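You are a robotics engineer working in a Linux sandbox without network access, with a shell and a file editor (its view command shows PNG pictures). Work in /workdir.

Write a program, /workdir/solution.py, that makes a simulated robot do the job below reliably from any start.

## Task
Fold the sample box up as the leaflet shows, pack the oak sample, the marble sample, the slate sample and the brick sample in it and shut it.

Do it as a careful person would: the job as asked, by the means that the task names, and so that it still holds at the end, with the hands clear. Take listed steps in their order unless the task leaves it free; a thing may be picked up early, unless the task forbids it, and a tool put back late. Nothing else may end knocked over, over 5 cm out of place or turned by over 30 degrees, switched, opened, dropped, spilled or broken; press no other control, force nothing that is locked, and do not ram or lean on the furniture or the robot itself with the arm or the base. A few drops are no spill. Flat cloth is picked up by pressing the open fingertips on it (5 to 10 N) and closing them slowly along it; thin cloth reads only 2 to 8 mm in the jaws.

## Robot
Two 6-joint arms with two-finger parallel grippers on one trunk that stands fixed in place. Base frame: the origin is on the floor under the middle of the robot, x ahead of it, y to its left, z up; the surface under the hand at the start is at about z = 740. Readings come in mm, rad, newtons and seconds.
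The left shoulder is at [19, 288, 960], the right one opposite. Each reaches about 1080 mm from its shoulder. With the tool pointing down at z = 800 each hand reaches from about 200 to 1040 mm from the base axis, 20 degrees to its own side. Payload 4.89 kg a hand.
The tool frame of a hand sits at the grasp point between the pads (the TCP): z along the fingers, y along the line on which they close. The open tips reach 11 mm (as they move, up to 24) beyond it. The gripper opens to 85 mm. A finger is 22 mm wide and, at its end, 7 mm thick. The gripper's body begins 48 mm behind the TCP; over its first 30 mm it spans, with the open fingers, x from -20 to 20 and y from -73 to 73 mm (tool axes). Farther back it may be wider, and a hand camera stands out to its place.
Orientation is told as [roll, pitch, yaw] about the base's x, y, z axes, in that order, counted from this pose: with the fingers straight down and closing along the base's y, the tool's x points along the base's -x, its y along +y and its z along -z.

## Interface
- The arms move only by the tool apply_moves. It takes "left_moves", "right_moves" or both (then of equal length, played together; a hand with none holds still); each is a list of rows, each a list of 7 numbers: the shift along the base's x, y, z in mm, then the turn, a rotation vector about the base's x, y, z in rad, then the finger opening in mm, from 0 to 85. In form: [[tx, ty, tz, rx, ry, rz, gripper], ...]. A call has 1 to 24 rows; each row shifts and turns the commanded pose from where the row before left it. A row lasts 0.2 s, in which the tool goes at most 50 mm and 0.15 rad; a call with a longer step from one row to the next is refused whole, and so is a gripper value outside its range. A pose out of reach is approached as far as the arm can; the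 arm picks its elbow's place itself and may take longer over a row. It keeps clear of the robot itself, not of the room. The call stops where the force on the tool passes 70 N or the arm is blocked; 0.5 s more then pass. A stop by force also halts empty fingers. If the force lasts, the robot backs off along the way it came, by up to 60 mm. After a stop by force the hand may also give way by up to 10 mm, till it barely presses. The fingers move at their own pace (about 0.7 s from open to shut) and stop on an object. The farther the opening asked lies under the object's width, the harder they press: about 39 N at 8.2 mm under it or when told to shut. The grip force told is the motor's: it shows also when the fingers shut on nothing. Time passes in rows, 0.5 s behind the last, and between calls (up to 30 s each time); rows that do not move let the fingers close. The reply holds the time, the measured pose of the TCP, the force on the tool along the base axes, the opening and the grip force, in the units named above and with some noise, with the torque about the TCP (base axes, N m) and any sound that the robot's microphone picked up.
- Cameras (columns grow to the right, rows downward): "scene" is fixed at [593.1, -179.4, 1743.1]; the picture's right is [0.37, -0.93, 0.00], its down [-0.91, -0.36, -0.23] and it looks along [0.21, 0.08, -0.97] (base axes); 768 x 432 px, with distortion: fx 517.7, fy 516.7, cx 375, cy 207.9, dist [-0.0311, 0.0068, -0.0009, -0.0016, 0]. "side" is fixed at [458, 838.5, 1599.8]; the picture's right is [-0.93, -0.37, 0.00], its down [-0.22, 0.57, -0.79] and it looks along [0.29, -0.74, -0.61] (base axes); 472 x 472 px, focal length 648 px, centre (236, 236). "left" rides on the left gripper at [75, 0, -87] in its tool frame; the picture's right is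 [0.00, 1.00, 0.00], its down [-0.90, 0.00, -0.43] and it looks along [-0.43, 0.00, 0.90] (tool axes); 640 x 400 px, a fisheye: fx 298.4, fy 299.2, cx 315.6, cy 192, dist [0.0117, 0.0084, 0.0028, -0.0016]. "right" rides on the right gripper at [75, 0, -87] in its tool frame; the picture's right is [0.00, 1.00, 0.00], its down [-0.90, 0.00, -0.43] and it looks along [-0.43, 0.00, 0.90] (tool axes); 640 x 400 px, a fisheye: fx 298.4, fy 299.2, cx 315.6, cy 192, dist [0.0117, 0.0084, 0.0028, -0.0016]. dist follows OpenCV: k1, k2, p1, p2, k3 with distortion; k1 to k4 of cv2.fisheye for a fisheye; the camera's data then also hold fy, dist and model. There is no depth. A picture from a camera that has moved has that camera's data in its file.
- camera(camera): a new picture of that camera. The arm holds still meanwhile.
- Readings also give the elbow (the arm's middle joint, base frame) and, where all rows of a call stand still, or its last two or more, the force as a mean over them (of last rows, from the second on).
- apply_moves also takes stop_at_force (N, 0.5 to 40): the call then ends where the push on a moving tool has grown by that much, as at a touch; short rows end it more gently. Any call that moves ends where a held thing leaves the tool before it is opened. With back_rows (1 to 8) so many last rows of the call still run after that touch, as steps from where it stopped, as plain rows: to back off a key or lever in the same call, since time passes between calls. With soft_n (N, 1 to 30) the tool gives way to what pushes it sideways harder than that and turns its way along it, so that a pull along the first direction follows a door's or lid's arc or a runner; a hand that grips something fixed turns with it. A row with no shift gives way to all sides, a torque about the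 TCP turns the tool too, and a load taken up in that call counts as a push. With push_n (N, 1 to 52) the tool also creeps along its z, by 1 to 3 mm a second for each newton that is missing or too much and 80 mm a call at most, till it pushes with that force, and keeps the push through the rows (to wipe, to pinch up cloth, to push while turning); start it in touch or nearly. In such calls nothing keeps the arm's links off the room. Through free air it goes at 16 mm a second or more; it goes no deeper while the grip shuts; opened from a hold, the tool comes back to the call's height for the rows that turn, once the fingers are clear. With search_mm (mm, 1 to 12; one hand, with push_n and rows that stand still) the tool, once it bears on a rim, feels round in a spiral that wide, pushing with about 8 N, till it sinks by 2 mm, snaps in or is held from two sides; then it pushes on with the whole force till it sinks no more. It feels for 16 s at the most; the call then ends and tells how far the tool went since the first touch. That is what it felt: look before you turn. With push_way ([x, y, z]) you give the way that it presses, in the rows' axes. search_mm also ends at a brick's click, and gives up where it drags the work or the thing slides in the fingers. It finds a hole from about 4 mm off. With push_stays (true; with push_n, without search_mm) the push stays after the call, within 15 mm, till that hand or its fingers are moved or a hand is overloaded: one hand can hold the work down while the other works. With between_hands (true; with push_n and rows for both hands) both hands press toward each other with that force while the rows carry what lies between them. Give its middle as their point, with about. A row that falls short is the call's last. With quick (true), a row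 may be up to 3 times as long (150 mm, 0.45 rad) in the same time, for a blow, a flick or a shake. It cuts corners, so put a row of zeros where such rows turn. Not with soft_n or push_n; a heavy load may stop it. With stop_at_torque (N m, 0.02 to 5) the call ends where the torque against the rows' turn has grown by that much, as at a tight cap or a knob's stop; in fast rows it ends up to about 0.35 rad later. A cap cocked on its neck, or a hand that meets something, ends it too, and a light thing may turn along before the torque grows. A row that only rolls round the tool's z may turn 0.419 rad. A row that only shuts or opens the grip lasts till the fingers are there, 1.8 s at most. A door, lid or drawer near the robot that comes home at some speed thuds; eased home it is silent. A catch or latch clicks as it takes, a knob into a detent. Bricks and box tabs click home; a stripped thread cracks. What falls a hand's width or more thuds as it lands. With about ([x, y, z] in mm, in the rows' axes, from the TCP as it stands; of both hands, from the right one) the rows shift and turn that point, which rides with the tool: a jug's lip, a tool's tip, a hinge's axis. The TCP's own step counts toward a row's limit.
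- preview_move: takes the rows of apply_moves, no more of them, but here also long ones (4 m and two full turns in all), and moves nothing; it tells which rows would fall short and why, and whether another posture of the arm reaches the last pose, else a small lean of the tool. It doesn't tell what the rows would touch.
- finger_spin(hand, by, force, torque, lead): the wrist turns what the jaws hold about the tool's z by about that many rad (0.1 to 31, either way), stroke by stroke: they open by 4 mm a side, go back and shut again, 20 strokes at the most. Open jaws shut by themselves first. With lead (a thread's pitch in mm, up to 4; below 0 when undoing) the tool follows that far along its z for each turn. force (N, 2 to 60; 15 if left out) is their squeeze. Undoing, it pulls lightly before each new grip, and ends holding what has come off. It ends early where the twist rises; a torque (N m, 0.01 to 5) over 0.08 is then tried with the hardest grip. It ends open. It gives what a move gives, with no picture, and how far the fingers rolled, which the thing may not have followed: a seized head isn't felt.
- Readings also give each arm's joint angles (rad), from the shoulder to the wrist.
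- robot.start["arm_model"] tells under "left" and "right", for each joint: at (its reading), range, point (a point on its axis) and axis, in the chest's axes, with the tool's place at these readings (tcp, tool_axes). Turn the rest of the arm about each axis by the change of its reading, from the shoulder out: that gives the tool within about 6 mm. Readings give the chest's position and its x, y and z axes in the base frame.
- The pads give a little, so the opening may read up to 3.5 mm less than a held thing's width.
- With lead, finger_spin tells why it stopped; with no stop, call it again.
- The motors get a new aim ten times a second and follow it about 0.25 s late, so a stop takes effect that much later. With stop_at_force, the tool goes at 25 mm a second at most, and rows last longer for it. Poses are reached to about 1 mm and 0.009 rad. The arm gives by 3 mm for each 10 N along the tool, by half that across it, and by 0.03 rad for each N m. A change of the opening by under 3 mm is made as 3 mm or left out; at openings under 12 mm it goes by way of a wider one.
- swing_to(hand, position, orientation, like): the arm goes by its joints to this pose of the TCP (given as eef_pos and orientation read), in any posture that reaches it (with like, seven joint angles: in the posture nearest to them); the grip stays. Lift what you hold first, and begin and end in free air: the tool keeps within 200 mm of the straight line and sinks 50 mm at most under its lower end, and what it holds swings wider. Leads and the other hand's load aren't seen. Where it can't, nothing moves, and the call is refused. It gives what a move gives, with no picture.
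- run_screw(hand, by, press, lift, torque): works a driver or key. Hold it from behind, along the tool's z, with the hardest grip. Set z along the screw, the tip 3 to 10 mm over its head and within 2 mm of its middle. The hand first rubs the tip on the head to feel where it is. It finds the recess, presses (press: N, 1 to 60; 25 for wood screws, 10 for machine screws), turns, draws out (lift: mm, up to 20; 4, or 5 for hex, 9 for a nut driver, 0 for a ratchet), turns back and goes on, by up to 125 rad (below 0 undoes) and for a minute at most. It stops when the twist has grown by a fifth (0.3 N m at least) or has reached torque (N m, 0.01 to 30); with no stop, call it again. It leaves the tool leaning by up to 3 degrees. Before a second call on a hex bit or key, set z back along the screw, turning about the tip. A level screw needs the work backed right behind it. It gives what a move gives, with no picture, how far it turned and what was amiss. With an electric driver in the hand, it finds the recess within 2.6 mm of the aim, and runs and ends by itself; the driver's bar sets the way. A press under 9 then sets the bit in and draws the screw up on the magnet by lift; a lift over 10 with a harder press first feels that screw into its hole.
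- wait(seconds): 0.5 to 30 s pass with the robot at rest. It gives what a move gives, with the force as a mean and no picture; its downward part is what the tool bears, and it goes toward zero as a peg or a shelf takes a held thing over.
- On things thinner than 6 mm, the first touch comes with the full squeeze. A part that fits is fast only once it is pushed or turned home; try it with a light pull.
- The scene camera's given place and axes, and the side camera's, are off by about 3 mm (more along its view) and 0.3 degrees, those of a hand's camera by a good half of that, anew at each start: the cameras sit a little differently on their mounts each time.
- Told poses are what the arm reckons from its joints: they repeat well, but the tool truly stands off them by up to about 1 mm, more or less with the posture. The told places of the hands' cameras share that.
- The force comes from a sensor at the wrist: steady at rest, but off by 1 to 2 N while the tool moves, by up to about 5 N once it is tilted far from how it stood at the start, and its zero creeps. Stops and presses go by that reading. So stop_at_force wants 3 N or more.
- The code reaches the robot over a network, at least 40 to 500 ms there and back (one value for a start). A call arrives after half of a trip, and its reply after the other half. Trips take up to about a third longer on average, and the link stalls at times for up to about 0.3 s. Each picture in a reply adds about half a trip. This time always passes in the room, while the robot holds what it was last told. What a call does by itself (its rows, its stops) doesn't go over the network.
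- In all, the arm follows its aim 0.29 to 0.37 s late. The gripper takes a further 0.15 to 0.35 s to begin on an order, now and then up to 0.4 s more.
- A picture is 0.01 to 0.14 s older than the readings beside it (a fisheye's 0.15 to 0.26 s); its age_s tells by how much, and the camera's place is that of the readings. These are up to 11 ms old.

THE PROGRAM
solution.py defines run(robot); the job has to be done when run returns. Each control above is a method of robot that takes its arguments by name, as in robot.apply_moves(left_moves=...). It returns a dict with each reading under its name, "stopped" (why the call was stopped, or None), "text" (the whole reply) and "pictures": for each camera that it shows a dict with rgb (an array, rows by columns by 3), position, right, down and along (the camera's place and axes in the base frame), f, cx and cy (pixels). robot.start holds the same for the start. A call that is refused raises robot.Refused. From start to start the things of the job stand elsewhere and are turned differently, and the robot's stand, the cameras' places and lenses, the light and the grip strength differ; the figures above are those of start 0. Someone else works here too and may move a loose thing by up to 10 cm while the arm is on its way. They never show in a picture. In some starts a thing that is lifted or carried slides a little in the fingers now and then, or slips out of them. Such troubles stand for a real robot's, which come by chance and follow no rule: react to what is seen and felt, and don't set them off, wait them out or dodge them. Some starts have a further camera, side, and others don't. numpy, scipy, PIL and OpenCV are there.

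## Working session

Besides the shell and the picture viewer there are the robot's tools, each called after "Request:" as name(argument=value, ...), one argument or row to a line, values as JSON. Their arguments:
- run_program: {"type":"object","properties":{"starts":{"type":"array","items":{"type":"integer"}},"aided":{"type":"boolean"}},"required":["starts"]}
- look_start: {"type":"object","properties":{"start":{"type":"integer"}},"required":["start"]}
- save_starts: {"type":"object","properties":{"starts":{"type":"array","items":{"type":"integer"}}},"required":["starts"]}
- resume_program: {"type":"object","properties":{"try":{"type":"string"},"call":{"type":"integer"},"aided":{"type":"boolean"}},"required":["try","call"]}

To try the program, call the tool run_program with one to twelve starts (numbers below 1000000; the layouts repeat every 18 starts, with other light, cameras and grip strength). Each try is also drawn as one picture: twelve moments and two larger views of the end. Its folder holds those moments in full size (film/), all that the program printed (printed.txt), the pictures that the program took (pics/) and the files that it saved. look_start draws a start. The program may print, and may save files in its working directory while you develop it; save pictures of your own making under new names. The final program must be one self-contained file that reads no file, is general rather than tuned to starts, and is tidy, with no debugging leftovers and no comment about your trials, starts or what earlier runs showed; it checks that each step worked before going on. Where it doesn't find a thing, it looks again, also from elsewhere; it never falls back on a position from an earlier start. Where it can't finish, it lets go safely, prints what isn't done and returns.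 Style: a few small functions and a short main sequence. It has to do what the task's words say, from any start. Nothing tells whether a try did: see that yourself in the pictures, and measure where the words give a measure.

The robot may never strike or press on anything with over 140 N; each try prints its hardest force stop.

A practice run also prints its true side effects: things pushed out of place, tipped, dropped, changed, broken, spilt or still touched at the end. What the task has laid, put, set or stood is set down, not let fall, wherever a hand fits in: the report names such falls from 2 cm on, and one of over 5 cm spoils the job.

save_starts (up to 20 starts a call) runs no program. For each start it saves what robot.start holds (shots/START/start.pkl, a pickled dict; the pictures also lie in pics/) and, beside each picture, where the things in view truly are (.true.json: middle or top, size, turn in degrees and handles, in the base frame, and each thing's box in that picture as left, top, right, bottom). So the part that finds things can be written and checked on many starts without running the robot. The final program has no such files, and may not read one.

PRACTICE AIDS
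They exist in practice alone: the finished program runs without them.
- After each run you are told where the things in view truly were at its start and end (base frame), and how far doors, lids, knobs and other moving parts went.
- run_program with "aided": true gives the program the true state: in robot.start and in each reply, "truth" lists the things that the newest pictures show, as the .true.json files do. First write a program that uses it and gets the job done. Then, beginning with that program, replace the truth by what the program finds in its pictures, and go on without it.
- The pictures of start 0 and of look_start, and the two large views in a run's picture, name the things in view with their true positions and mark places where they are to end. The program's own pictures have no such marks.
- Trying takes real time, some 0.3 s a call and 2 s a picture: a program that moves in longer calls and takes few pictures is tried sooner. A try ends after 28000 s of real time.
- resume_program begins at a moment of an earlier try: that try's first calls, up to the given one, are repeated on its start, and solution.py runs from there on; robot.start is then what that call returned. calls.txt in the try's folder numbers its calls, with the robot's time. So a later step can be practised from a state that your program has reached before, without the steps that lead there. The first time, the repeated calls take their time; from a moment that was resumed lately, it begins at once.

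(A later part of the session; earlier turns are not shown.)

Request:
run_program(
  starts=[80004,80023,80042,80061,80080,80099,80106,80127,80147,80154,80173,80193],
)

```text
start 80004: the program ran to its end; ended at 788 s after 325 calls; force stops 0; side effects: none; picture: runs/069_start80004/film.png
truly, at the start (base frame, mm): sample box middle [776.0, -40.0, 741.0], turned 16.0 degrees; oak sample middle [1008.0, 133.0, 753.0], turned -87.0 degrees; sample box inside top [776.0, -38.0, 743.0], turned 16.0 degrees; marble sample middle [1008.0, 54.0, 753.0], turned -94.0 degrees; slate sample middle [1008.0, -25.0, 753.0], turned -92.0 degrees; brick sample middle [1008.0, -104.0, 753.0], turned -85.0 degrees; sample box lid flap middle [687.0, 266.0, 741.0], turned to 0.0 degrees (shut 90.0, open 0.0); sample box left lid wing middle [622.0, 144.0, 741.0], turned to 0.0 degrees (shut 90.0, open 0.0); sample box lid middle [715.0, 169.0, 741.0], turned to -0.0 degrees (shut 90.0, open 0.0); sample box right lid wing middle [808.0, 199.0, 741.0], turned to 0.0 degrees (shut 90.0, open 0.0); sample box left front ear middle [706.0, -177.0, 741.0], turned to 0.0 degrees (shut 90.0, open 0.0); sample box left side middle [674.0, -69.0, 741.0], turned to 0.0 degrees (shut 90.0, open 0.0); sample box left back ear middle [644.0, 37.0, 741.0], turned to 0.0 degrees (shut 90.0, open 0.0); sample box back wall middle [745.0, 67.0, 741.0], turned to -0.0 degrees (shut 90.0, open 0.0); sample box front wall middle [807.0, -146.0, 741.0], turned to -0.0 degrees (shut 90.0, open 0.0); sample box wall top middle [814.0, -168.0, 741.0], turned to 0.0 degrees (shut 90.0, open 0.0)
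truly, at the end (base frame, mm): sample box middle [776.0, -76.0, 741.0], turned 1.0 degrees; oak sample middle [747.0, -108.0, 751.0], turned -89.0 degrees; sample box inside top [776.0, -74.0, 743.0], turned 1.0 degrees; marble sample middle [745.0, -41.0, 751.0], turned -88.0 degrees; slate sample middle [806.0, -107.0, 751.0], turned -88.0 degrees; brick sample middle [806.0, -41.0, 751.0], turned -89.0 degrees
truly, parts that move: sample box lid flap turns from 90 (shut) to 0 (open) degrees: 0 at the start, -0.3 to 110.7 on the way, 89 at the end; sample box left lid wing turns from 90 (shut) to 0 (open) degrees: 0 at the start, -0.1 to 114.2 on the way, 87.1 at the end; sample box lid turns from 90 (shut) to 0 (open) degrees: -0 at the start, -3.2 to 90.8 on the way, 90.8 at the end; sample box right lid wing turns from 90 (shut) to 0 (open) degrees: 0 at the start, 0 to 114.7 on the way, 87 at the end; sample box left front ear turns from 90 (shut) to 0 (open) degrees: 0 at the start, -50.9 to 152.2 on the way, 89.5 at the end; sample box left side turns from 90 (shut) to 0 (open) degrees: 0 at the start, -0.5 to 152 on the way, 89.7 at the end; sample box left back ear turns from 90 (shut) to 0 (open) degrees: 0 at the start, -50.9 to 156.6 on the way, 89.8 at the end; sample box back wall turns from 90 (shut) to 0 (open) degrees: -0 at the start, -0 to 90.6 on the way, 89.2 at the end
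The box is folded, packed and shut.

start 80023: the program ran to its end; ended at 834 s after 325 calls; force stops 0; side effects: none; picture: runs/069_start80023/film.png
truly, at the start (base frame, mm): sample box middle [796.0, -90.0, 741.0], turned 15.0 degrees; oak sample middle [1008.0, 33.0, 753.0], turned -87.0 degrees; sample box inside top [796.0, -88.0, 743.0], turned 15.0 degrees; marble sample middle [1008.0, -46.0, 753.0], turned -94.0 degrees; slate sample middle [1008.0, -125.0, 753.0], turned -92.0 degrees; brick sample middle [1008.0, -204.0, 753.0], turned -85.0 degrees; sample box lid flap middle [712.0, 218.0, 741.0], turned to 0.0 degrees (shut 90.0, open 0.0); sample box left lid wing middle [645.0, 97.0, 741.0], turned to 0.0 degrees (shut 90.0, open 0.0); sample box lid middle [739.0, 120.0, 741.0], turned to -0.0 degrees (shut 90.0, open 0.0); sample box left front ear middle [724.0, -226.0, 741.0], turned to 0.0 degrees (shut 90.0, open 0.0); sample box right lid wing middle [831.0, 148.0, 741.0], turned to 0.0 degrees (shut 90.0, open 0.0); sample box left back ear middle [665.0, -11.0, 741.0], turned to 0.0 degrees (shut 90.0, open 0.0); sample box back wall middle [767.0, 18.0, 741.0], turned to -0.0 degrees (shut 90.0, open 0.0); sample box left side middle [694.0, -118.0, 741.0], turned to 0.0 degrees (shut 90.0, open 0.0); sample box inner wall middle [838.0, -241.0, 741.0], turned to 0.0 degrees (shut 90.0, open 0.0); sample box wall top middle [832.0, -219.0, 741.0], turned to 0.0 degrees (shut 90.0, open 0.0)
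truly, at the end (base frame, mm): sample box middle [777.0, -77.0, 741.0], turned 1.0 degrees; oak sample middle [745.0, -108.0, 751.0], turned -89.0 degrees; sample box inside top [777.0, -75.0, 743.0], turned 1.0 degrees; marble sample middle [743.0, -43.0, 751.0], turned -89.0 degrees; slate sample middle [809.0, -108.0, 751.0], turned -89.0 degrees; brick sample middle [808.0, -42.0, 751.0], turned -89.0 degrees
truly, parts that move: sample box lid flap turns from 90 (shut) to 0 (open) degrees: 0 at the start, 0 to 111.8 on the way, 89.8 at the end; sample box left lid wing turns from 90 (shut) to 0 (open) degrees: 0 at the start, -0.4 to 114.6 on the way, 87.1 at the end; sample box lid turns from 90 (shut) to 0 (open) degrees: -0 at the start, -2.5 to 90.2 on the way, 90.2 at the end; sample box left front ear turns from 90 (shut) to 0 (open) degrees: 0 at the start, -49.7 to 151.3 on the way, 89.5 at the end; sample box right lid wing turns from 90 (shut) to 0 (open) degrees: 0 at the start, 0 to 114.3 on the way, 87 at the end; sample box left back ear turns from 90 (shut) to 0 (open) degrees: 0 at the start, -49.7 to 155.1 on the way, 89.5 at the end; sample box back wall turns from 90 (shut) to 0 (open) degrees: -0 at the start, -0 to 90.7 on the way, 89.8 at the end; sample box left side turns from 90 (shut) to 0 (open) degrees: 0 at the start, 0 to 151.7 on the way, 89.8 at the end
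The box is folded, packed and shut.

start 80042: the program ran to its end; ended at 813 s after 327 calls; force stops 0; side effects: none; picture: runs/069_start80042/film.png
truly, at the start (base frame, mm): sample box middle [736.0, -139.0, 741.0], turned -175.0 degrees; oak sample middle [958.0, 83.0, 753.0], turned -87.0 degrees; sample box inside top [736.0, -140.0, 743.0], turned -175.0 degrees; marble sample middle [958.0, 4.0, 753.0], turned -94.0 degrees; slate sample middle [958.0, -75.0, 753.0], turned -92.0 degrees; brick sample middle [958.0, -154.0, 753.0], turned -85.0 degrees; sample box right lid wing middle [658.0, -366.0, 741.0], turned to 0.0 degrees (shut 90.0, open 0.0); sample box right back ear middle [640.0, -258.0, 741.0], turned to 0.0 degrees (shut 90.0, open 0.0); sample box lid middle [754.0, -355.0, 741.0], turned to 0.0 degrees (shut 90.0, open 0.0); sample box back wall middle [745.0, -249.0, 741.0], turned to -0.0 degrees (shut 90.0, open 0.0); sample box right front ear middle [621.0, -35.0, 741.0], turned to 0.0 degrees (shut 90.0, open 0.0); sample box lid flap middle [763.0, -456.0, 741.0], turned to 0.0 degrees (shut 90.0, open 0.0); sample box inner wall middle [723.0, 18.0, 741.0], turned to 0.0 degrees (shut 90.0, open 0.0); sample box right side middle [630.0, -147.0, 741.0], turned to 0.0 degrees (shut 90.0, open 0.0); sample box wall top middle [725.0, -5.0, 741.0], turned to 0.0 degrees (shut 90.0, open 0.0); sample box left lid wing middle [851.0, -350.0, 741.0], turned to 0.0 degrees (shut 90.0, open 0.0)
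truly, at the end (base frame, mm): sample box middle [724.0, 80.0, 741.0], turned 178.0 degrees; oak sample middle [695.0, 112.0, 751.0], turned -91.0 degrees; sample box inside top [724.0, 78.0, 743.0], turned 178.0 degrees; marble sample middle [692.0, 47.0, 751.0], turned -93.0 degrees; slate sample middle [756.0, 112.0, 751.0], turned -91.0 degrees; brick sample middle [755.0, 45.0, 751.0], turned -91.0 degrees; sample box right front ear middle [665.0, 171.0, 761.0], turned to 89.5 degrees (shut 90.0, open 0.0)
truly, parts that move: sample box right lid wing turns from 90 (shut) to 0 (open) degrees: 0 at the start, -0.2 to 113.7 on the way, 87.1 at the end; sample box right back ear turns from 90 (shut) to 0 (open) degrees: 0 at the start, -51.9 to 157.7 on the way, 90.4 at the end; sample box lid turns from 90 (shut) to 0 (open) degrees: 0 at the start, -3.1 to 90.9 on the way, 90.9 at the end; sample box back wall turns from 90 (shut) to 0 (open) degrees: -0 at the start, -0 to 90.7 on the way, 88.9 at the end; sample box right front ear turns from 90 (shut) to 0 (open) degrees: 0 at the start, -51.9 to 151.8 on the way, 89.5 at the end; sample box lid flap turns from 90 (shut) to 0 (open) degrees: 0 at the start, 0 to 111.8 on the way, 88.9 at the end; sample box inner wall turns from 90 (shut) to 0 (open) degrees: 0 at the start, 0 to 110.2 on the way, 87.7 at the end; sample box right side turns from 90 (shut) to 0 (open) degrees: 0 at the start, -0.2 to 152.3 on the way, 89.8 at the end
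The box is folded, packed and shut.

start 80061: the program ran to its end; ended at 760 s after 326 calls; force stops 0; side effects: none; picture: runs/069_start80061/film.png
truly, at the start (base frame, mm): sample box middle [729.0, -145.0, 741.0], turned -12.0 degrees; oak sample middle [954.0, 41.0, 753.0], turned -88.0 degrees; sample box inside top [729.0, -144.0, 743.0], turned -12.0 degrees; marble sample middle [953.0, -38.0, 753.0], turned -95.0 degrees; slate sample middle [952.0, -117.0, 753.0], turned -93.0 degrees; brick sample middle [951.0, -196.0, 753.0], turned -86.0 degrees; sample box left front ear middle [602.0, -232.0, 741.0], turned to 0.0 degrees (shut 90.0, open 0.0); sample box inner wall middle [696.0, -298.0, 741.0], turned to 0.0 degrees (shut 90.0, open 0.0); sample box lid flap middle [797.0, 166.0, 741.0], turned to 0.0 degrees (shut 90.0, open 0.0); sample box wall top middle [701.0, -276.0, 741.0], turned to 0.0 degrees (shut 90.0, open 0.0); sample box left lid wing middle [681.0, 90.0, 741.0], turned to 0.0 degrees (shut 90.0, open 0.0); sample box front wall middle [705.0, -254.0, 741.0], turned to -0.0 degrees (shut 90.0, open 0.0); sample box lid middle [775.0, 67.0, 741.0], turned to 0.0 degrees (shut 90.0, open 0.0); sample box left side middle [625.0, -123.0, 741.0], turned to 0.0 degrees (shut 90.0, open 0.0); sample box right front ear middle [809.0, -278.0, 741.0], turned to 0.0 degrees (shut 90.0, open 0.0); sample box left back ear middle [649.0, -15.0, 741.0], turned to 0.0 degrees (shut 90.0, open 0.0)
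truly, at the end (base frame, mm): sample box middle [728.0, -76.0, 741.0], turned 3.0 degrees; oak sample middle [699.0, -107.0, 751.0], turned -87.0 degrees; sample box inside top [728.0, -75.0, 743.0], turned 3.0 degrees; marble sample middle [695.0, -41.0, 751.0], turned -89.0 degrees; slate sample middle [760.0, -105.0, 751.0], turned -87.0 degrees; brick sample middle [757.0, -39.0, 751.0], turned -88.0 degrees; sample box left front ear middle [670.0, -168.0, 761.0], turned to 89.5 degrees (shut 90.0, open 0.0)
truly, parts that move: sample box left front ear turns from 90 (shut) to 0 (open) degrees: 0 at the start, -48.4 to 151.2 on the way, 89.5 at the end; sample box inner wall turns from 90 (shut) to 0 (open) degrees: 0 at the start, 0 to 113.5 on the way, 88 at the end; sample box lid flap turns from 90 (shut) to 0 (open) degrees: 0 at the start, 0 to 111.7 on the way, 89.4 at the end; sample box wall top turns from 90 (shut) to 0 (open) degrees: 0 at the start, 0 to 97.4 on the way, 91 at the end; sample box left lid wing turns from 90 (shut) to 0 (open) degrees: 0 at the start, -0.6 to 113.8 on the way, 87 at the end; sample box front wall turns from 90 (shut) to 0 (open) degrees: -0 at the start, -0 to 91.8 on the way, 89.2 at the end; sample box lid turns from 90 (shut) to 0 (open) degrees: 0 at the start, -2.6 to 90.4 on the way, 90.4 at the end; sample box left side turns from 90 (shut) to 0 (open) degrees: 0 at the start, -0.1 to 151.3 on the way, 89.4 at the end
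The box is folded, packed and shut.

start 80080: the program ran to its end; ended at 802 s after 324 calls; force stops 0; side effects: none; picture: runs/069_start80080/film.png
truly, at the start (base frame, mm): sample box middle [764.0, -158.0, 741.0], turned -5.0 degrees; oak sample middle [958.0, -17.0, 753.0], turned -87.0 degrees; sample box inside top [764.0, -156.0, 743.0], turned -5.0 degrees; marble sample middle [958.0, -96.0, 753.0], turned -94.0 degrees; slate sample middle [958.0, -175.0, 753.0], turned -92.0 degrees; brick sample middle [958.0, -254.0, 753.0], turned -85.0 degrees; sample box left front ear middle [649.0, -261.0, 741.0], turned to 0.0 degrees (shut 90.0, open 0.0); sample box left side middle [658.0, -149.0, 741.0], turned to 0.0 degrees (shut 90.0, open 0.0); sample box wall top middle [752.0, -291.0, 741.0], turned to 0.0 degrees (shut 90.0, open 0.0); sample box inner wall middle [750.0, -314.0, 741.0], turned to 0.0 degrees (shut 90.0, open 0.0); sample box front wall middle [754.0, -269.0, 741.0], turned to -0.0 degrees (shut 90.0, open 0.0); sample box left lid wing middle [686.0, 70.0, 741.0], turned to 0.0 degrees (shut 90.0, open 0.0); sample box left back ear middle [667.0, -39.0, 741.0], turned to 0.0 degrees (shut 90.0, open 0.0); sample box right front ear middle [860.0, -279.0, 741.0], turned to 0.0 degrees (shut 90.0, open 0.0); sample box lid flap middle [791.0, 160.0, 741.0], turned to 0.0 degrees (shut 90.0, open 0.0); sample box back wall middle [773.0, -47.0, 741.0], turned to -0.0 degrees (shut 90.0, open 0.0)
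truly, at the end (base frame, mm): sample box middle [726.0, -79.0, 741.0], turned -1.0 degrees; oak sample middle [694.0, -108.0, 751.0], turned -91.0 degrees; sample box inside top [726.0, -77.0, 743.0], turned -1.0 degrees; marble sample middle [696.0, -42.0, 751.0], turned -92.0 degrees; slate sample middle [756.0, -109.0, 751.0], turned -91.0 degrees; brick sample middle [759.0, -44.0, 751.0], turned -91.0 degrees; sample box left front ear middle [663.0, -167.0, 761.0], turned to 89.5 degrees (shut 90.0, open 0.0)
truly, parts that move: sample box left front ear turns from 90 (shut) to 0 (open) degrees: 0 at the start, -46.6 to 152 on the way, 89.5 at the end; sample box left side turns from 90 (shut) to 0 (open) degrees: 0 at the start, 0 to 150.8 on the way, 89.6 at the end; sample box wall top turns from 90 (shut) to 0 (open) degrees: 0 at the start, 0 to 97.8 on the way, 93 at the end; sample box inner wall turns from 90 (shut) to 0 (open) degrees: 0 at the start, 0 to 111.3 on the way, 85.9 at the end; sample box front wall turns from 90 (shut) to 0 (open) degrees: -0 at the start, -0 to 91.6 on the way, 89.2 at the end; sample box left lid wing turns from 90 (shut) to 0 (open) degrees: 0 at the start, -0.2 to 114.3 on the way, 87.1 at the end; sample box left back ear turns from 90 (shut) to 0 (open) degrees: 0 at the start, -46.6 to 152.7 on the way, 89.5 at the end; sample box right front ear turns from 90 (shut) to 0 (open) degrees: 0 at the start, -27.9 to 151 on the way, 89.5 at the end
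The box is folded, packed and shut.

start 80099: the program ran to its end; ended at 763 s after 326 calls; force stops 0; side effects: none; picture: runs/069_start80099/film.png
truly, at the start (base frame, mm): sample box middle [738.0, -109.0, 741.0], turned 11.0 degrees; oak sample middle [958.0, -16.0, 753.0], turned -87.0 degrees; sample box inside top [737.0, -107.0, 743.0], turned 11.0 degrees; marble sample middle [958.0, -95.0, 753.0], turned -94.0 degrees; slate sample middle [958.0, -174.0, 753.0], turned -92.0 degrees; brick sample middle [958.0, -253.0, 753.0], turned -85.0 degrees; sample box lid flap middle [674.0, 204.0, 741.0], turned to 0.0 degrees (shut 90.0, open 0.0); sample box left lid wing middle [599.0, 88.0, 741.0], turned to 0.0 degrees (shut 90.0, open 0.0); sample box lid middle [694.0, 104.0, 741.0], turned to 0.0 degrees (shut 90.0, open 0.0); sample box left front ear middle [656.0, -240.0, 741.0], turned to 0.0 degrees (shut 90.0, open 0.0); sample box right lid wing middle [789.0, 126.0, 741.0], turned to 0.0 degrees (shut 90.0, open 0.0); sample box left back ear middle [612.0, -21.0, 741.0], turned to 0.0 degrees (shut 90.0, open 0.0); sample box back wall middle [716.0, 1.0, 741.0], turned to -0.0 degrees (shut 90.0, open 0.0); sample box inner wall middle [769.0, -262.0, 741.0], turned to 0.0 degrees (shut 90.0, open 0.0); sample box wall top middle [764.0, -240.0, 741.0], turned to 0.0 degrees (shut 90.0, open 0.0); sample box left side middle [634.0, -130.0, 741.0], turned to 0.0 degrees (shut 90.0, open 0.0)
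truly, at the end (base frame, mm): sample box middle [727.0, -83.0, 741.0], turned 0.0 degrees; oak sample middle [696.0, -114.0, 751.0], turned -89.0 degrees; sample box inside top [727.0, -81.0, 743.0], turned 0.0 degrees; marble sample middle [695.0, -48.0, 751.0], turned -91.0 degrees; slate sample middle [758.0, -114.0, 751.0], turned -90.0 degrees; brick sample middle [758.0, -48.0, 751.0], turned -90.0 degrees; sample box left front ear middle [665.0, -171.0, 761.0], turned to 89.5 degrees (shut 90.0, open 0.0)
truly, parts that move: sample box lid flap turns from 90 (shut) to 0 (open) degrees: 0 at the start, 0 to 111.8 on the way, 88.9 at the end; sample box left lid wing turns from 90 (shut) to 0 (open) degrees: 0 at the start, -0.2 to 113.8 on the way, 87.1 at the end; sample box lid turns from 90 (shut) to 0 (open) degrees: 0 at the start, -2.8 to 90.8 on the way, 90.8 at the end; sample box left front ear turns from 90 (shut) to 0 (open) degrees: 0 at the start, -52.1 to 151.9 on the way, 89.5 at the end; sample box right lid wing turns from 90 (shut) to 0 (open) degrees: 0 at the start, 0 to 114.6 on the way, 87.1 at the end; sample box left back ear turns from 90 (shut) to 0 (open) degrees: 0 at the start, -52.1 to 156.2 on the way, 89.5 at the end; sample box back wall turns from 90 (shut) to 0 (open) degrees: -0 at the start, -0 to 90.7 on the way, 89.1 at the end; sample box inner wall turns from 90 (shut) to 0 (open) degrees: 0 at the start, 0 to 110.2 on the way, 85.4 at the end
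The box is folded, packed and shut.

start 80106: the program ran to its end; ended at 809 s after 359 calls; force stops 0; side effects: none; picture: runs/069_start80106/film.png
truly, at the start (base frame, mm): sample box middle [766.0, -4.0, 741.0], turned 6.0 degrees; oak sample middle [1008.0, 133.0, 753.0], turned -87.0 degrees; sample box inside top [765.0, -3.0, 743.0], turned 6.0 degrees; marble sample middle [1008.0, 54.0, 753.0], turned -94.0 degrees; slate sample middle [1008.0, -25.0, 753.0], turned -92.0 degrees; brick sample middle [1008.0, -104.0, 753.0], turned -85.0 degrees; sample box lid flap middle [732.0, 313.0, 741.0], turned to 0.0 degrees (shut 90.0, open 0.0); sample box lid middle [743.0, 212.0, 741.0], turned to 0.0 degrees (shut 90.0, open 0.0); sample box left lid wing middle [646.0, 204.0, 741.0], turned to 0.0 degrees (shut 90.0, open 0.0); sample box right lid wing middle [839.0, 225.0, 741.0], turned to 0.0 degrees (shut 90.0, open 0.0); sample box left front ear middle [672.0, -127.0, 741.0], turned to 0.0 degrees (shut 90.0, open 0.0); sample box back wall middle [754.0, 106.0, 741.0], turned to -0.0 degrees (shut 90.0, open 0.0); sample box left back ear middle [649.0, 95.0, 741.0], turned to 0.0 degrees (shut 90.0, open 0.0); sample box left side middle [660.0, -15.0, 741.0], turned to 0.0 degrees (shut 90.0, open 0.0); sample box right back ear middle [859.0, 117.0, 741.0], turned to 0.0 degrees (shut 90.0, open 0.0); sample box wall top middle [780.0, -138.0, 741.0], turned to 0.0 degrees (shut 90.0, open 0.0)
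truly, at the end (base frame, mm): sample box middle [777.0, -80.0, 741.0], turned 2.0 degrees; oak sample middle [751.0, -113.0, 751.0], turned -89.0 degrees; sample box inside top [777.0, -78.0, 743.0], turned 2.0 degrees; marble sample middle [745.0, -48.0, 751.0], turned -89.0 degrees; slate sample middle [808.0, -110.0, 751.0], turned -88.0 degrees; brick sample middle [807.0, -44.0, 751.0], turned -89.0 degrees
truly, parts that move: sample box lid flap turns from 90 (shut) to 0 (open) degrees: 0 at the start, 0 to 112 on the way, 90.1 at the end; sample box lid turns from 90 (shut) to 0 (open) degrees: 0 at the start, -3.7 to 89.9 on the way, 89.9 at the end; sample box left lid wing turns from 90 (shut) to 0 (open) degrees: 0 at the start, -0.2 to 114.1 on the way, 87 at the end; sample box right lid wing turns from 90 (shut) to 0 (open) degrees: 0 at the start, 0 to 115.2 on the way, 87 at the end; sample box left front ear turns from 90 (shut) to 0 (open) degrees: 0 at the start, -43.9 to 150.3 on the way, 89.5 at the end; sample box back wall turns from 90 (shut) to 0 (open) degrees: -0 at the start, -0 to 90.7 on the way, 90 at the end; sample box left back ear turns from 90 (shut) to 0 (open) degrees: 0 at the start, -43.8 to 155.6 on the way, 89.5 at the end; sample box left side turns from 90 (shut) to 0 (open) degrees: 0 at the start, 0 to 150.1 on the way, 89.2 at the end
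The box is folded, packed and shut.

start 80127: the program ran to its end; ended at 838 s after 339 calls; force stops 0; side effects: none; picture: runs/069_start80127/film.png
truly, at the start (base frame, mm): sample box middle [784.0, -67.0, 741.0], turned 24.0 degrees; oak sample middle [1008.0, 134.0, 753.0], turned -87.0 degrees; sample box inside top [783.0, -65.0, 743.0], turned 24.0 degrees; marble sample middle [1008.0, 55.0, 753.0], turned -94.0 degrees; slate sample middle [1008.0, -24.0, 753.0], turned -92.0 degrees; brick sample middle [1008.0, -103.0, 753.0], turned -85.0 degrees; sample box left front ear middle [733.0, -212.0, 741.0], turned to 0.0 degrees (shut 90.0, open 0.0); sample box left lid wing middle [606.0, 95.0, 741.0], turned to 0.0 degrees (shut 90.0, open 0.0); sample box lid flap middle [655.0, 225.0, 741.0], turned to 0.0 degrees (shut 90.0, open 0.0); sample box lid middle [696.0, 132.0, 741.0], turned to -0.0 degrees (shut 90.0, open 0.0); sample box left side middle [687.0, -110.0, 741.0], turned to 0.0 degrees (shut 90.0, open 0.0); sample box left back ear middle [643.0, -9.0, 741.0], turned to 0.0 degrees (shut 90.0, open 0.0); sample box wall top middle [839.0, -189.0, 741.0], turned to -0.0 degrees (shut 90.0, open 0.0); sample box inner wall middle [848.0, -210.0, 741.0], turned to 0.0 degrees (shut 90.0, open 0.0); sample box front wall middle [829.0, -168.0, 741.0], turned to -0.0 degrees (shut 90.0, open 0.0); sample box right lid wing middle [783.0, 174.0, 741.0], turned to 0.0 degrees (shut 90.0, open 0.0)
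truly, at the end (base frame, mm): sample box middle [777.0, -78.0, 741.0], turned 2.0 degrees; oak sample middle [749.0, -111.0, 751.0], turned -88.0 degrees; sample box inside top [777.0, -76.0, 743.0], turned 2.0 degrees; marble sample middle [742.0, -45.0, 751.0], turned -88.0 degrees; slate sample middle [808.0, -110.0, 751.0], turned -87.0 degrees; brick sample middle [808.0, -43.0, 751.0], turned -88.0 degrees
truly, parts that move: sample box left front ear turns from 90 (shut) to 0 (open) degrees: 0 at the start, -44.9 to 150.8 on the way, 89.5 at the end; sample box left lid wing turns from 90 (shut) to 0 (open) degrees: 0 at the start, -0.2 to 114.5 on the way, 87 at the end; sample box lid flap turns from 90 (shut) to 0 (open) degrees: 0 at the start, 0 to 111.3 on the way, 89.6 at the end; sample box lid turns from 90 (shut) to 0 (open) degrees: -0 at the start, -2.8 to 90.3 on the way, 90.3 at the end; sample box left side turns from 90 (shut) to 0 (open) degrees: 0 at the start, -1.3 to 150.4 on the way, 89.3 at the end; sample box left back ear turns from 90 (shut) to 0 (open) degrees: 0 at the start, -44.8 to 156.6 on the way, 90 at the end; sample box wall top turns from 90 (shut) to 0 (open) degrees: -0 at the start, -0 to 98.1 on the way, 88.6 at the end; sample box inner wall turns from 90 (shut) to 0 (open) degrees: 0 at the start, 0 to 118.2 on the way, 90.3 at the end
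Packing the oak sample: stopped in row 23 (left hand): the held thing left the tool; the commanded pose is now the measured one
The box is folded, packed and shut.

start 80147: the program ran to its end; ended at 775 s after 333 calls; force stops 0; side effects: none; picture: runs/069_start80147/film.png
truly, at the start (base frame, mm): sample box middle [795.0, -60.0, 741.0], turned 19.0 degrees; oak sample middle [989.0, -160.0, 753.0], turned 92.0 degrees; sample box inside top [794.0, -58.0, 743.0], turned 19.0 degrees; marble sample middle [990.0, -81.0, 753.0], turned 85.0 degrees; slate sample middle [990.0, -2.0, 753.0], turned 87.0 degrees; brick sample middle [991.0, 77.0, 753.0], turned 94.0 degrees; sample box lid flap middle [689.0, 241.0, 741.0], turned to 0.0 degrees (shut 90.0, open 0.0); sample box lid middle [723.0, 145.0, 741.0], turned to -0.0 degrees (shut 90.0, open 0.0); sample box left lid wing middle [631.0, 116.0, 741.0], turned to 0.0 degrees (shut 90.0, open 0.0); sample box right lid wing middle [813.0, 180.0, 741.0], turned to 0.0 degrees (shut 90.0, open 0.0); sample box left front ear middle [732.0, -201.0, 741.0], turned to 0.0 degrees (shut 90.0, open 0.0); sample box back wall middle [758.0, 45.0, 741.0], turned to -0.0 degrees (shut 90.0, open 0.0); sample box left back ear middle [658.0, 10.0, 741.0], turned to 0.0 degrees (shut 90.0, open 0.0); sample box left side middle [694.0, -95.0, 741.0], turned to 0.0 degrees (shut 90.0, open 0.0); sample box right back ear middle [858.0, 80.0, 741.0], turned to 0.0 degrees (shut 90.0, open 0.0); sample box front wall middle [831.0, -165.0, 741.0], turned to -0.0 degrees (shut 90.0, open 0.0)
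truly, at the end (base frame, mm): sample box middle [776.0, -78.0, 741.0], turned 1.0 degrees; oak sample middle [743.0, -110.0, 751.0], turned 91.0 degrees; sample box inside top [776.0, -76.0, 743.0], turned 1.0 degrees; marble sample middle [742.0, -43.0, 751.0], turned 91.0 degrees; slate sample middle [802.0, -108.0, 751.0], turned 91.0 degrees; brick sample middle [801.0, -42.0, 751.0], turned 92.0 degrees
truly, parts that move: sample box lid flap turns from 90 (shut) to 0 (open) degrees: 0 at the start, 0 to 111.7 on the way, 90 at the end; sample box lid turns from 90 (shut) to 0 (open) degrees: -0 at the start, -2.7 to 90 on the way, 90 at the end; sample box left lid wing turns from 90 (shut) to 0 (open) degrees: 0 at the start, 0 to 114.1 on the way, 87 at the end; sample box right lid wing turns from 90 (shut) to 0 (open) degrees: 0 at the start, 0 to 115 on the way, 87 at the end; sample box left front ear turns from 90 (shut) to 0 (open) degrees: 0 at the start, -46.9 to 152.8 on the way, 89.5 at the end; sample box back wall turns from 90 (shut) to 0 (open) degrees: -0 at the start, -0 to 90.6 on the way, 89.8 at the end; sample box left back ear turns from 90 (shut) to 0 (open) degrees: 0 at the start, -46.9 to 156.5 on the way, 89.5 at the end; sample box left side turns from 90 (shut) to 0 (open) degrees: 0 at the start, -0.6 to 150.9 on the way, 89.5 at the end
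The box is folded, packed and shut.

start 80154: the program ran to its end; ended at 783 s after 325 calls; force stops 0; side effects: none; picture: runs/069_start80154/film.png
truly, at the start (base frame, mm): sample box middle [753.0, -121.0, 741.0], turned -12.0 degrees; oak sample middle [950.0, -18.0, 753.0], turned -87.0 degrees; sample box inside top [753.0, -119.0, 743.0], turned -12.0 degrees; marble sample middle [949.0, -97.0, 753.0], turned -94.0 degrees; slate sample middle [949.0, -176.0, 753.0], turned -92.0 degrees; brick sample middle [948.0, -255.0, 753.0], turned -85.0 degrees; sample box left lid wing middle [705.0, 114.0, 741.0], turned to 0.0 degrees (shut 90.0, open 0.0); sample box lid flap middle [820.0, 191.0, 741.0], turned to 0.0 degrees (shut 90.0, open 0.0); sample box lid middle [799.0, 91.0, 741.0], turned to 0.0 degrees (shut 90.0, open 0.0); sample box left back ear middle [673.0, 9.0, 741.0], turned to 0.0 degrees (shut 90.0, open 0.0); sample box back wall middle [776.0, -12.0, 741.0], turned to -0.0 degrees (shut 90.0, open 0.0); sample box left front ear middle [626.0, -209.0, 741.0], turned to 0.0 degrees (shut 90.0, open 0.0); sample box inner wall middle [720.0, -274.0, 741.0], turned to 0.0 degrees (shut 90.0, open 0.0); sample box wall top middle [725.0, -252.0, 741.0], turned to 0.0 degrees (shut 90.0, open 0.0); sample box right lid wing middle [894.0, 73.0, 741.0], turned to 0.0 degrees (shut 90.0, open 0.0); sample box front wall middle [729.0, -230.0, 741.0], turned to -0.0 degrees (shut 90.0, open 0.0)
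truly, at the end (base frame, mm): sample box middle [725.0, -80.0, 741.0], turned 2.0 degrees; oak sample middle [695.0, -113.0, 751.0], turned -87.0 degrees; sample box inside top [725.0, -78.0, 743.0], turned 2.0 degrees; marble sample middle [693.0, -47.0, 751.0], turned -88.0 degrees; slate sample middle [757.0, -110.0, 751.0], turned -87.0 degrees; brick sample middle [755.0, -44.0, 751.0], turned -87.0 degrees; sample box left front ear middle [666.0, -170.0, 761.0], turned to 89.5 degrees (shut 90.0, open 0.0)
truly, parts that move: sample box left lid wing turns from 90 (shut) to 0 (open) degrees: 0 at the start, -0.1 to 114.1 on the way, 87 at the end; sample box lid flap turns from 90 (shut) to 0 (open) degrees: 0 at the start, 0 to 111.7 on the way, 89.4 at the end; sample box lid turns from 90 (shut) to 0 (open) degrees: 0 at the start, -2.4 to 90.5 on the way, 90.5 at the end; sample box left back ear turns from 90 (shut) to 0 (open) degrees: 0 at the start, -51.3 to 153.6 on the way, 89.5 at the end; sample box back wall turns from 90 (shut) to 0 (open) degrees: -0 at the start, -0 to 90.6 on the way, 89.4 at the end; sample box left front ear turns from 90 (shut) to 0 (open) degrees: 0 at the start, -51.3 to 153.7 on the way, 89.5 at the end; sample box inner wall turns from 90 (shut) to 0 (open) degrees: 0 at the start, 0 to 114.7 on the way, 86.3 at the end; sample box wall top turns from 90 (shut) to 0 (open) degrees: 0 at the start, 0 to 97.8 on the way, 92.7 at the end
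The box is folded, packed and shut.

start 80173: the program ran to its end; ended at 891 s after 366 calls; force stops 0; side effects: none; picture: runs/069_start80173/film.png
truly, at the start (base frame, mm): sample box middle [745.0, 73.0, 741.0], turned 24.0 degrees; oak sample middle [954.0, 191.0, 753.0], turned -87.0 degrees; sample box inside top [744.0, 74.0, 743.0], turned 24.0 degrees; marble sample middle [954.0, 112.0, 753.0], turned -94.0 degrees; slate sample middle [955.0, 33.0, 753.0], turned -92.0 degrees; brick sample middle [955.0, -46.0, 753.0], turned -85.0 degrees; sample box left front ear middle [694.0, -73.0, 741.0], turned to 0.0 degrees (shut 90.0, open 0.0); sample box left side middle [648.0, 30.0, 741.0], turned to 0.0 degrees (shut 90.0, open 0.0); sample box inner wall middle [808.0, -71.0, 741.0], turned to 0.0 degrees (shut 90.0, open 0.0); sample box wall top middle [799.0, -50.0, 741.0], turned to 0.0 degrees (shut 90.0, open 0.0); sample box front wall middle [790.0, -29.0, 741.0], turned to -0.0 degrees (shut 90.0, open 0.0); sample box left lid wing middle [568.0, 235.0, 741.0], turned to 0.0 degrees (shut 90.0, open 0.0); sample box left back ear middle [604.0, 131.0, 741.0], turned to 0.0 degrees (shut 90.0, open 0.0); sample box lid middle [657.0, 271.0, 741.0], turned to -0.0 degrees (shut 90.0, open 0.0); sample box lid flap middle [616.0, 364.0, 741.0], turned to 0.0 degrees (shut 90.0, open 0.0); sample box back wall middle [700.0, 174.0, 741.0], turned to -0.0 degrees (shut 90.0, open 0.0)
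truly, at the end (base frame, mm): sample box middle [726.0, -80.0, 741.0], turned 0.0 degrees; oak sample middle [697.0, -110.0, 751.0], turned -90.0 degrees; sample box inside top [726.0, -78.0, 743.0], turned 0.0 degrees; marble sample middle [698.0, -44.0, 751.0], turned -90.0 degrees; slate sample middle [755.0, -110.0, 751.0], turned -90.0 degrees; brick sample middle [757.0, -44.0, 751.0], turned -89.0 degrees; sample box left front ear middle [664.0, -168.0, 761.0], turned to 89.5 degrees (shut 90.0, open 0.0)
truly, parts that move: sample box left front ear turns from 90 (shut) to 0 (open) degrees: 0 at the start, -50.9 to 153.5 on the way, 89.5 at the end; sample box left side turns from 90 (shut) to 0 (open) degrees: 0 at the start, 0 to 152 on the way, 89.5 at the end; sample box inner wall turns from 90 (shut) to 0 (open) degrees: 0 at the start, 0 to 116.5 on the way, 87 at the end; sample box wall top turns from 90 (shut) to 0 (open) degrees: 0 at the start, 0 to 98 on the way, 92 at the end; sample box front wall turns from 90 (shut) to 0 (open) degrees: -0 at the start, -0 to 91.8 on the way, 89.2 at the end; sample box left lid wing turns from 90 (shut) to 0 (open) degrees: 0 at the start, -0.3 to 114.3 on the way, 87 at the end; sample box left back ear turns from 90 (shut) to 0 (open) degrees: 0 at the start, -50.9 to 154.8 on the way, 89.4 at the end; sample box lid turns from 90 (shut) to 0 (open) degrees: -0 at the start, -2.5 to 90.9 on the way, 90.9 at the end
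Packing the marble sample: stopped in row 9 (left hand): the held thing left the tool; the commanded pose is now the measured one
Packing the brick sample: stopped in row 5 (right hand): the held thing left the tool; the commanded pose is now the measured one
The box is folded, packed and shut.

start 80193: the program ran to its end; ended at 784 s after 330 calls; force stops 0; side effects: none; picture: runs/069_start80193/film.png
truly, at the start (base frame, mm): sample box middle [732.0, 85.0, 741.0], turned 16.0 degrees; oak sample middle [954.0, 172.0, 753.0], turned -88.0 degrees; sample box inside top [731.0, 87.0, 743.0], turned 16.0 degrees; marble sample middle [953.0, 93.0, 753.0], turned -95.0 degrees; slate sample middle [951.0, 14.0, 753.0], turned -93.0 degrees; brick sample middle [949.0, -65.0, 753.0], turned -86.0 degrees; sample box left front ear middle [661.0, -52.0, 741.0], turned to 0.0 degrees (shut 90.0, open 0.0); sample box inner wall middle [774.0, -66.0, 741.0], turned to 0.0 degrees (shut 90.0, open 0.0); sample box left lid wing middle [578.0, 270.0, 741.0], turned to 0.0 degrees (shut 90.0, open 0.0); sample box wall top middle [768.0, -44.0, 741.0], turned to 0.0 degrees (shut 90.0, open 0.0); sample box left back ear middle [600.0, 163.0, 741.0], turned to 0.0 degrees (shut 90.0, open 0.0); sample box lid middle [672.0, 294.0, 741.0], turned to -0.0 degrees (shut 90.0, open 0.0); sample box front wall middle [762.0, -22.0, 741.0], turned to -0.0 degrees (shut 90.0, open 0.0); sample box back wall middle [701.0, 192.0, 741.0], turned to -0.0 degrees (shut 90.0, open 0.0); sample box lid flap middle [644.0, 392.0, 741.0], turned to 0.0 degrees (shut 90.0, open 0.0); sample box left side middle [630.0, 56.0, 741.0], turned to 0.0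 degrees (shut 90.0, open 0.0)
truly, at the end (base frame, mm): sample box middle [727.0, -74.0, 741.0], turned 2.0 degrees; oak sample middle [698.0, -104.0, 751.0], turned -88.0 degrees; sample box inside top [727.0, -72.0, 743.0], turned 2.0 degrees; marble sample middle [695.0, -37.0, 751.0], turned -89.0 degrees; slate sample middle [761.0, -104.0, 751.0], turned -89.0 degrees; brick sample middle [757.0, -37.0, 751.0], turned -89.0 degrees; sample box left front ear middle [667.0, -164.0, 761.0], turned to 89.5 degrees (shut 90.0, open 0.0)
truly, parts that move: sample box left front ear turns from 90 (shut) to 0 (open) degrees: 0 at the start, -43.1 to 153 on the way, 89.5 at the end; sample box inner wall turns from 90 (shut) to 0 (open) degrees: 0 at the start, 0 to 109.6 on the way, 87.5 at the end; sample box left lid wing turns from 90 (shut) to 0 (open) degrees: 0 at the start, -0.4 to 113.7 on the way, 87 at the end; sample box wall top turns from 90 (shut) to 0 (open) degrees: 0 at the start, 0 to 97.8 on the way, 91.4 at the end; sample box left back ear turns from 90 (shut) to 0 (open) degrees: 0 at the start, -43.1 to 155.6 on the way, 90.1 at the end; sample box lid turns from 90 (shut) to 0 (open) degrees: -0 at the start, -2.5 to 90.5 on the way, 90.5 at the end; sample box front wall turns from 90 (shut) to 0 (open) degrees: -0 at the start, -0 to 92.4 on the way, 89.2 at the end; sample box back wall turns from 90 (shut) to 0 (open) degrees: -0 at the start, -0 to 90.6 on the way, 89.4 at the end
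The box is folded, packed and shut.
```

```bash
cd /workdir && ls -la solution.py && ls runs | tail -15 && ls runs/069_start80173 && wc -l solution.py && python3 -m py_compile solution.py && echo ok
```

```text
-rw-r--r-- 1 agent agent 48833 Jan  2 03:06 solution.py
066_start901237
067_start901237
068_start901237
069_start80004
069_start80023
069_start80042
069_start80061
069_start80080
069_start80099
069_start80106
069_start80127
069_start80147
069_start80154
069_start80173
069_start80193
calls.txt
film
film.png
pics
printed.txt
solution.py
1067 solution.py
ok
```

View /workdir/runs/069_start80173/film.png

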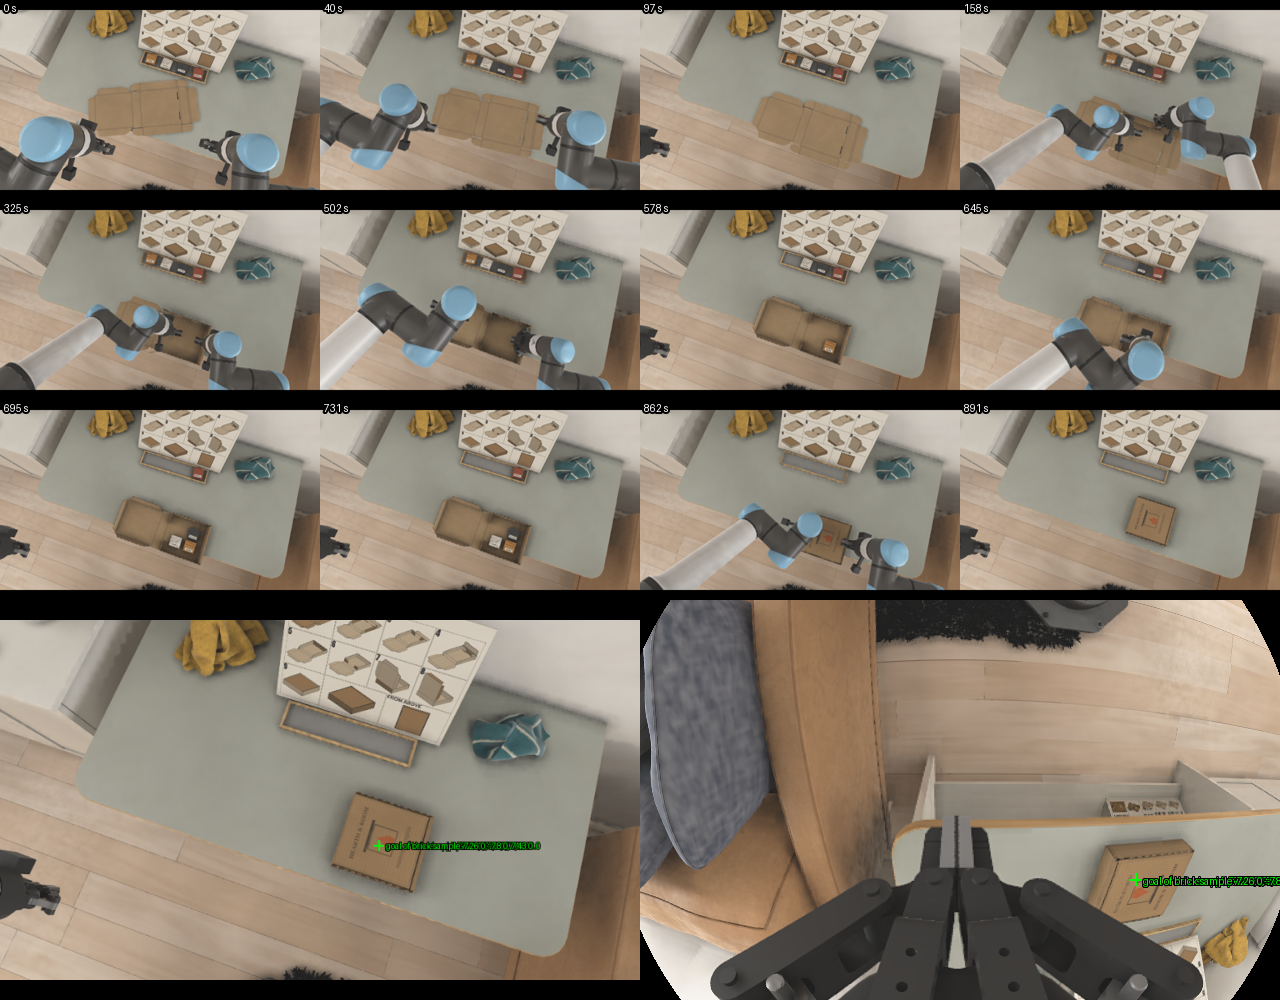

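```bash
cd /workdir && cmp solution.py runs/069_start80173/solution.py && echo same; for d in runs/069_*; do echo "== $d  calls: $(wc -l < $d/calls.txt)"; cat $d/printed.txt | tail -12; done
```

```text
same
== runs/069_start80004  calls: 325
The box is folded, packed and shut.
== runs/069_start80023  calls: 325
The box is folded, packed and shut.
== runs/069_start80042  calls: 327
The box is folded, packed and shut.
== runs/069_start80061  calls: 326
The box is folded, packed and shut.
== runs/069_start80080  calls: 324
The box is folded, packed and shut.
== runs/069_start80099  calls: 326
The box is folded, packed and shut.
== runs/069_start80106  calls: 359
The box is folded, packed and shut.
== runs/069_start80127  calls: 339
Packing the oak sample: stopped in row 23 (left hand): the held thing left the tool; the commanded pose is now the measured one
The box is folded, packed and shut.
== runs/069_start80147  calls: 333
The box is folded, packed and shut.
== runs/069_start80154  calls: 325
The box is folded, packed and shut.
== runs/069_start80173  calls: 366
Packing the marble sample: stopped in row 9 (left hand): the held thing left the tool; the commanded pose is now the measured one
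Packing the brick sample: stopped in row 5 (right hand): the held thing left the tool; the commanded pose is now the measured one
The box is folded, packed and shut.
== runs/069_start80193  calls: 330
The box is folded, packed and shut.
```

```bash
cd /workdir && head -5 runs/069_start80106/calls.txt | cut -c1-200; echo; diff <(cut -c1-200 runs/069_start80004/calls.txt | awk '{$1="";print}' | sed -E 's/-?[0-9]+(\.[0-9]+)?/N/g') <(cut -c1-200 runs/069_start80106/calls.txt | awk '{$1="";print}' | sed -E 's/-?[0-9]+(\.[0-9]+)?/N/g') | head -90; echo; grep -c "left the tool" runs/069_*/calls.txt
```

```text
1 2.4 s apply_moves
2 2.5 s camera
3 3.9 s apply_moves
4 4.0 s camera
5 9.1 s apply_moves

121a122,156
>  N s apply_moves
>  N s apply_moves
>  N s apply_moves
>  N s apply_moves
>  N s apply_moves
>  N s apply_moves
>  N s apply_moves
>  N s apply_moves
>  N s apply_moves
>  N s apply_moves
>  N s apply_moves
>  N s apply_moves
>  N s apply_moves
>  N s apply_moves
>  N s apply_moves
>  N s apply_moves
>  N s apply_moves
>  N s apply_moves
>  N s apply_moves
>  N s apply_moves
>  N s apply_moves
>  N s apply_moves
>  N s apply_moves
>  N s apply_moves
>  N s apply_moves
>  N s apply_moves
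>  N s apply_moves
>  N s apply_moves
>  N s apply_moves
>  N s apply_moves
>  N s apply_moves
>  N s apply_moves
>  N s apply_moves
>  N s apply_moves
>  N s apply_moves
291d325
<  N s apply_moves

runs/069_start80004/calls.txt:0
runs/069_start80023/calls.txt:0
runs/069_start80042/calls.txt:0
runs/069_start80061/calls.txt:0
runs/069_start80080/calls.txt:0
runs/069_start80099/calls.txt:0
runs/069_start80106/calls.txt:0
runs/069_start80127/calls.txt:0
runs/069_start80147/calls.txt:0
runs/069_start80154/calls.txt:0
runs/069_start80173/calls.txt:0
runs/069_start80193/calls.txt:0
```

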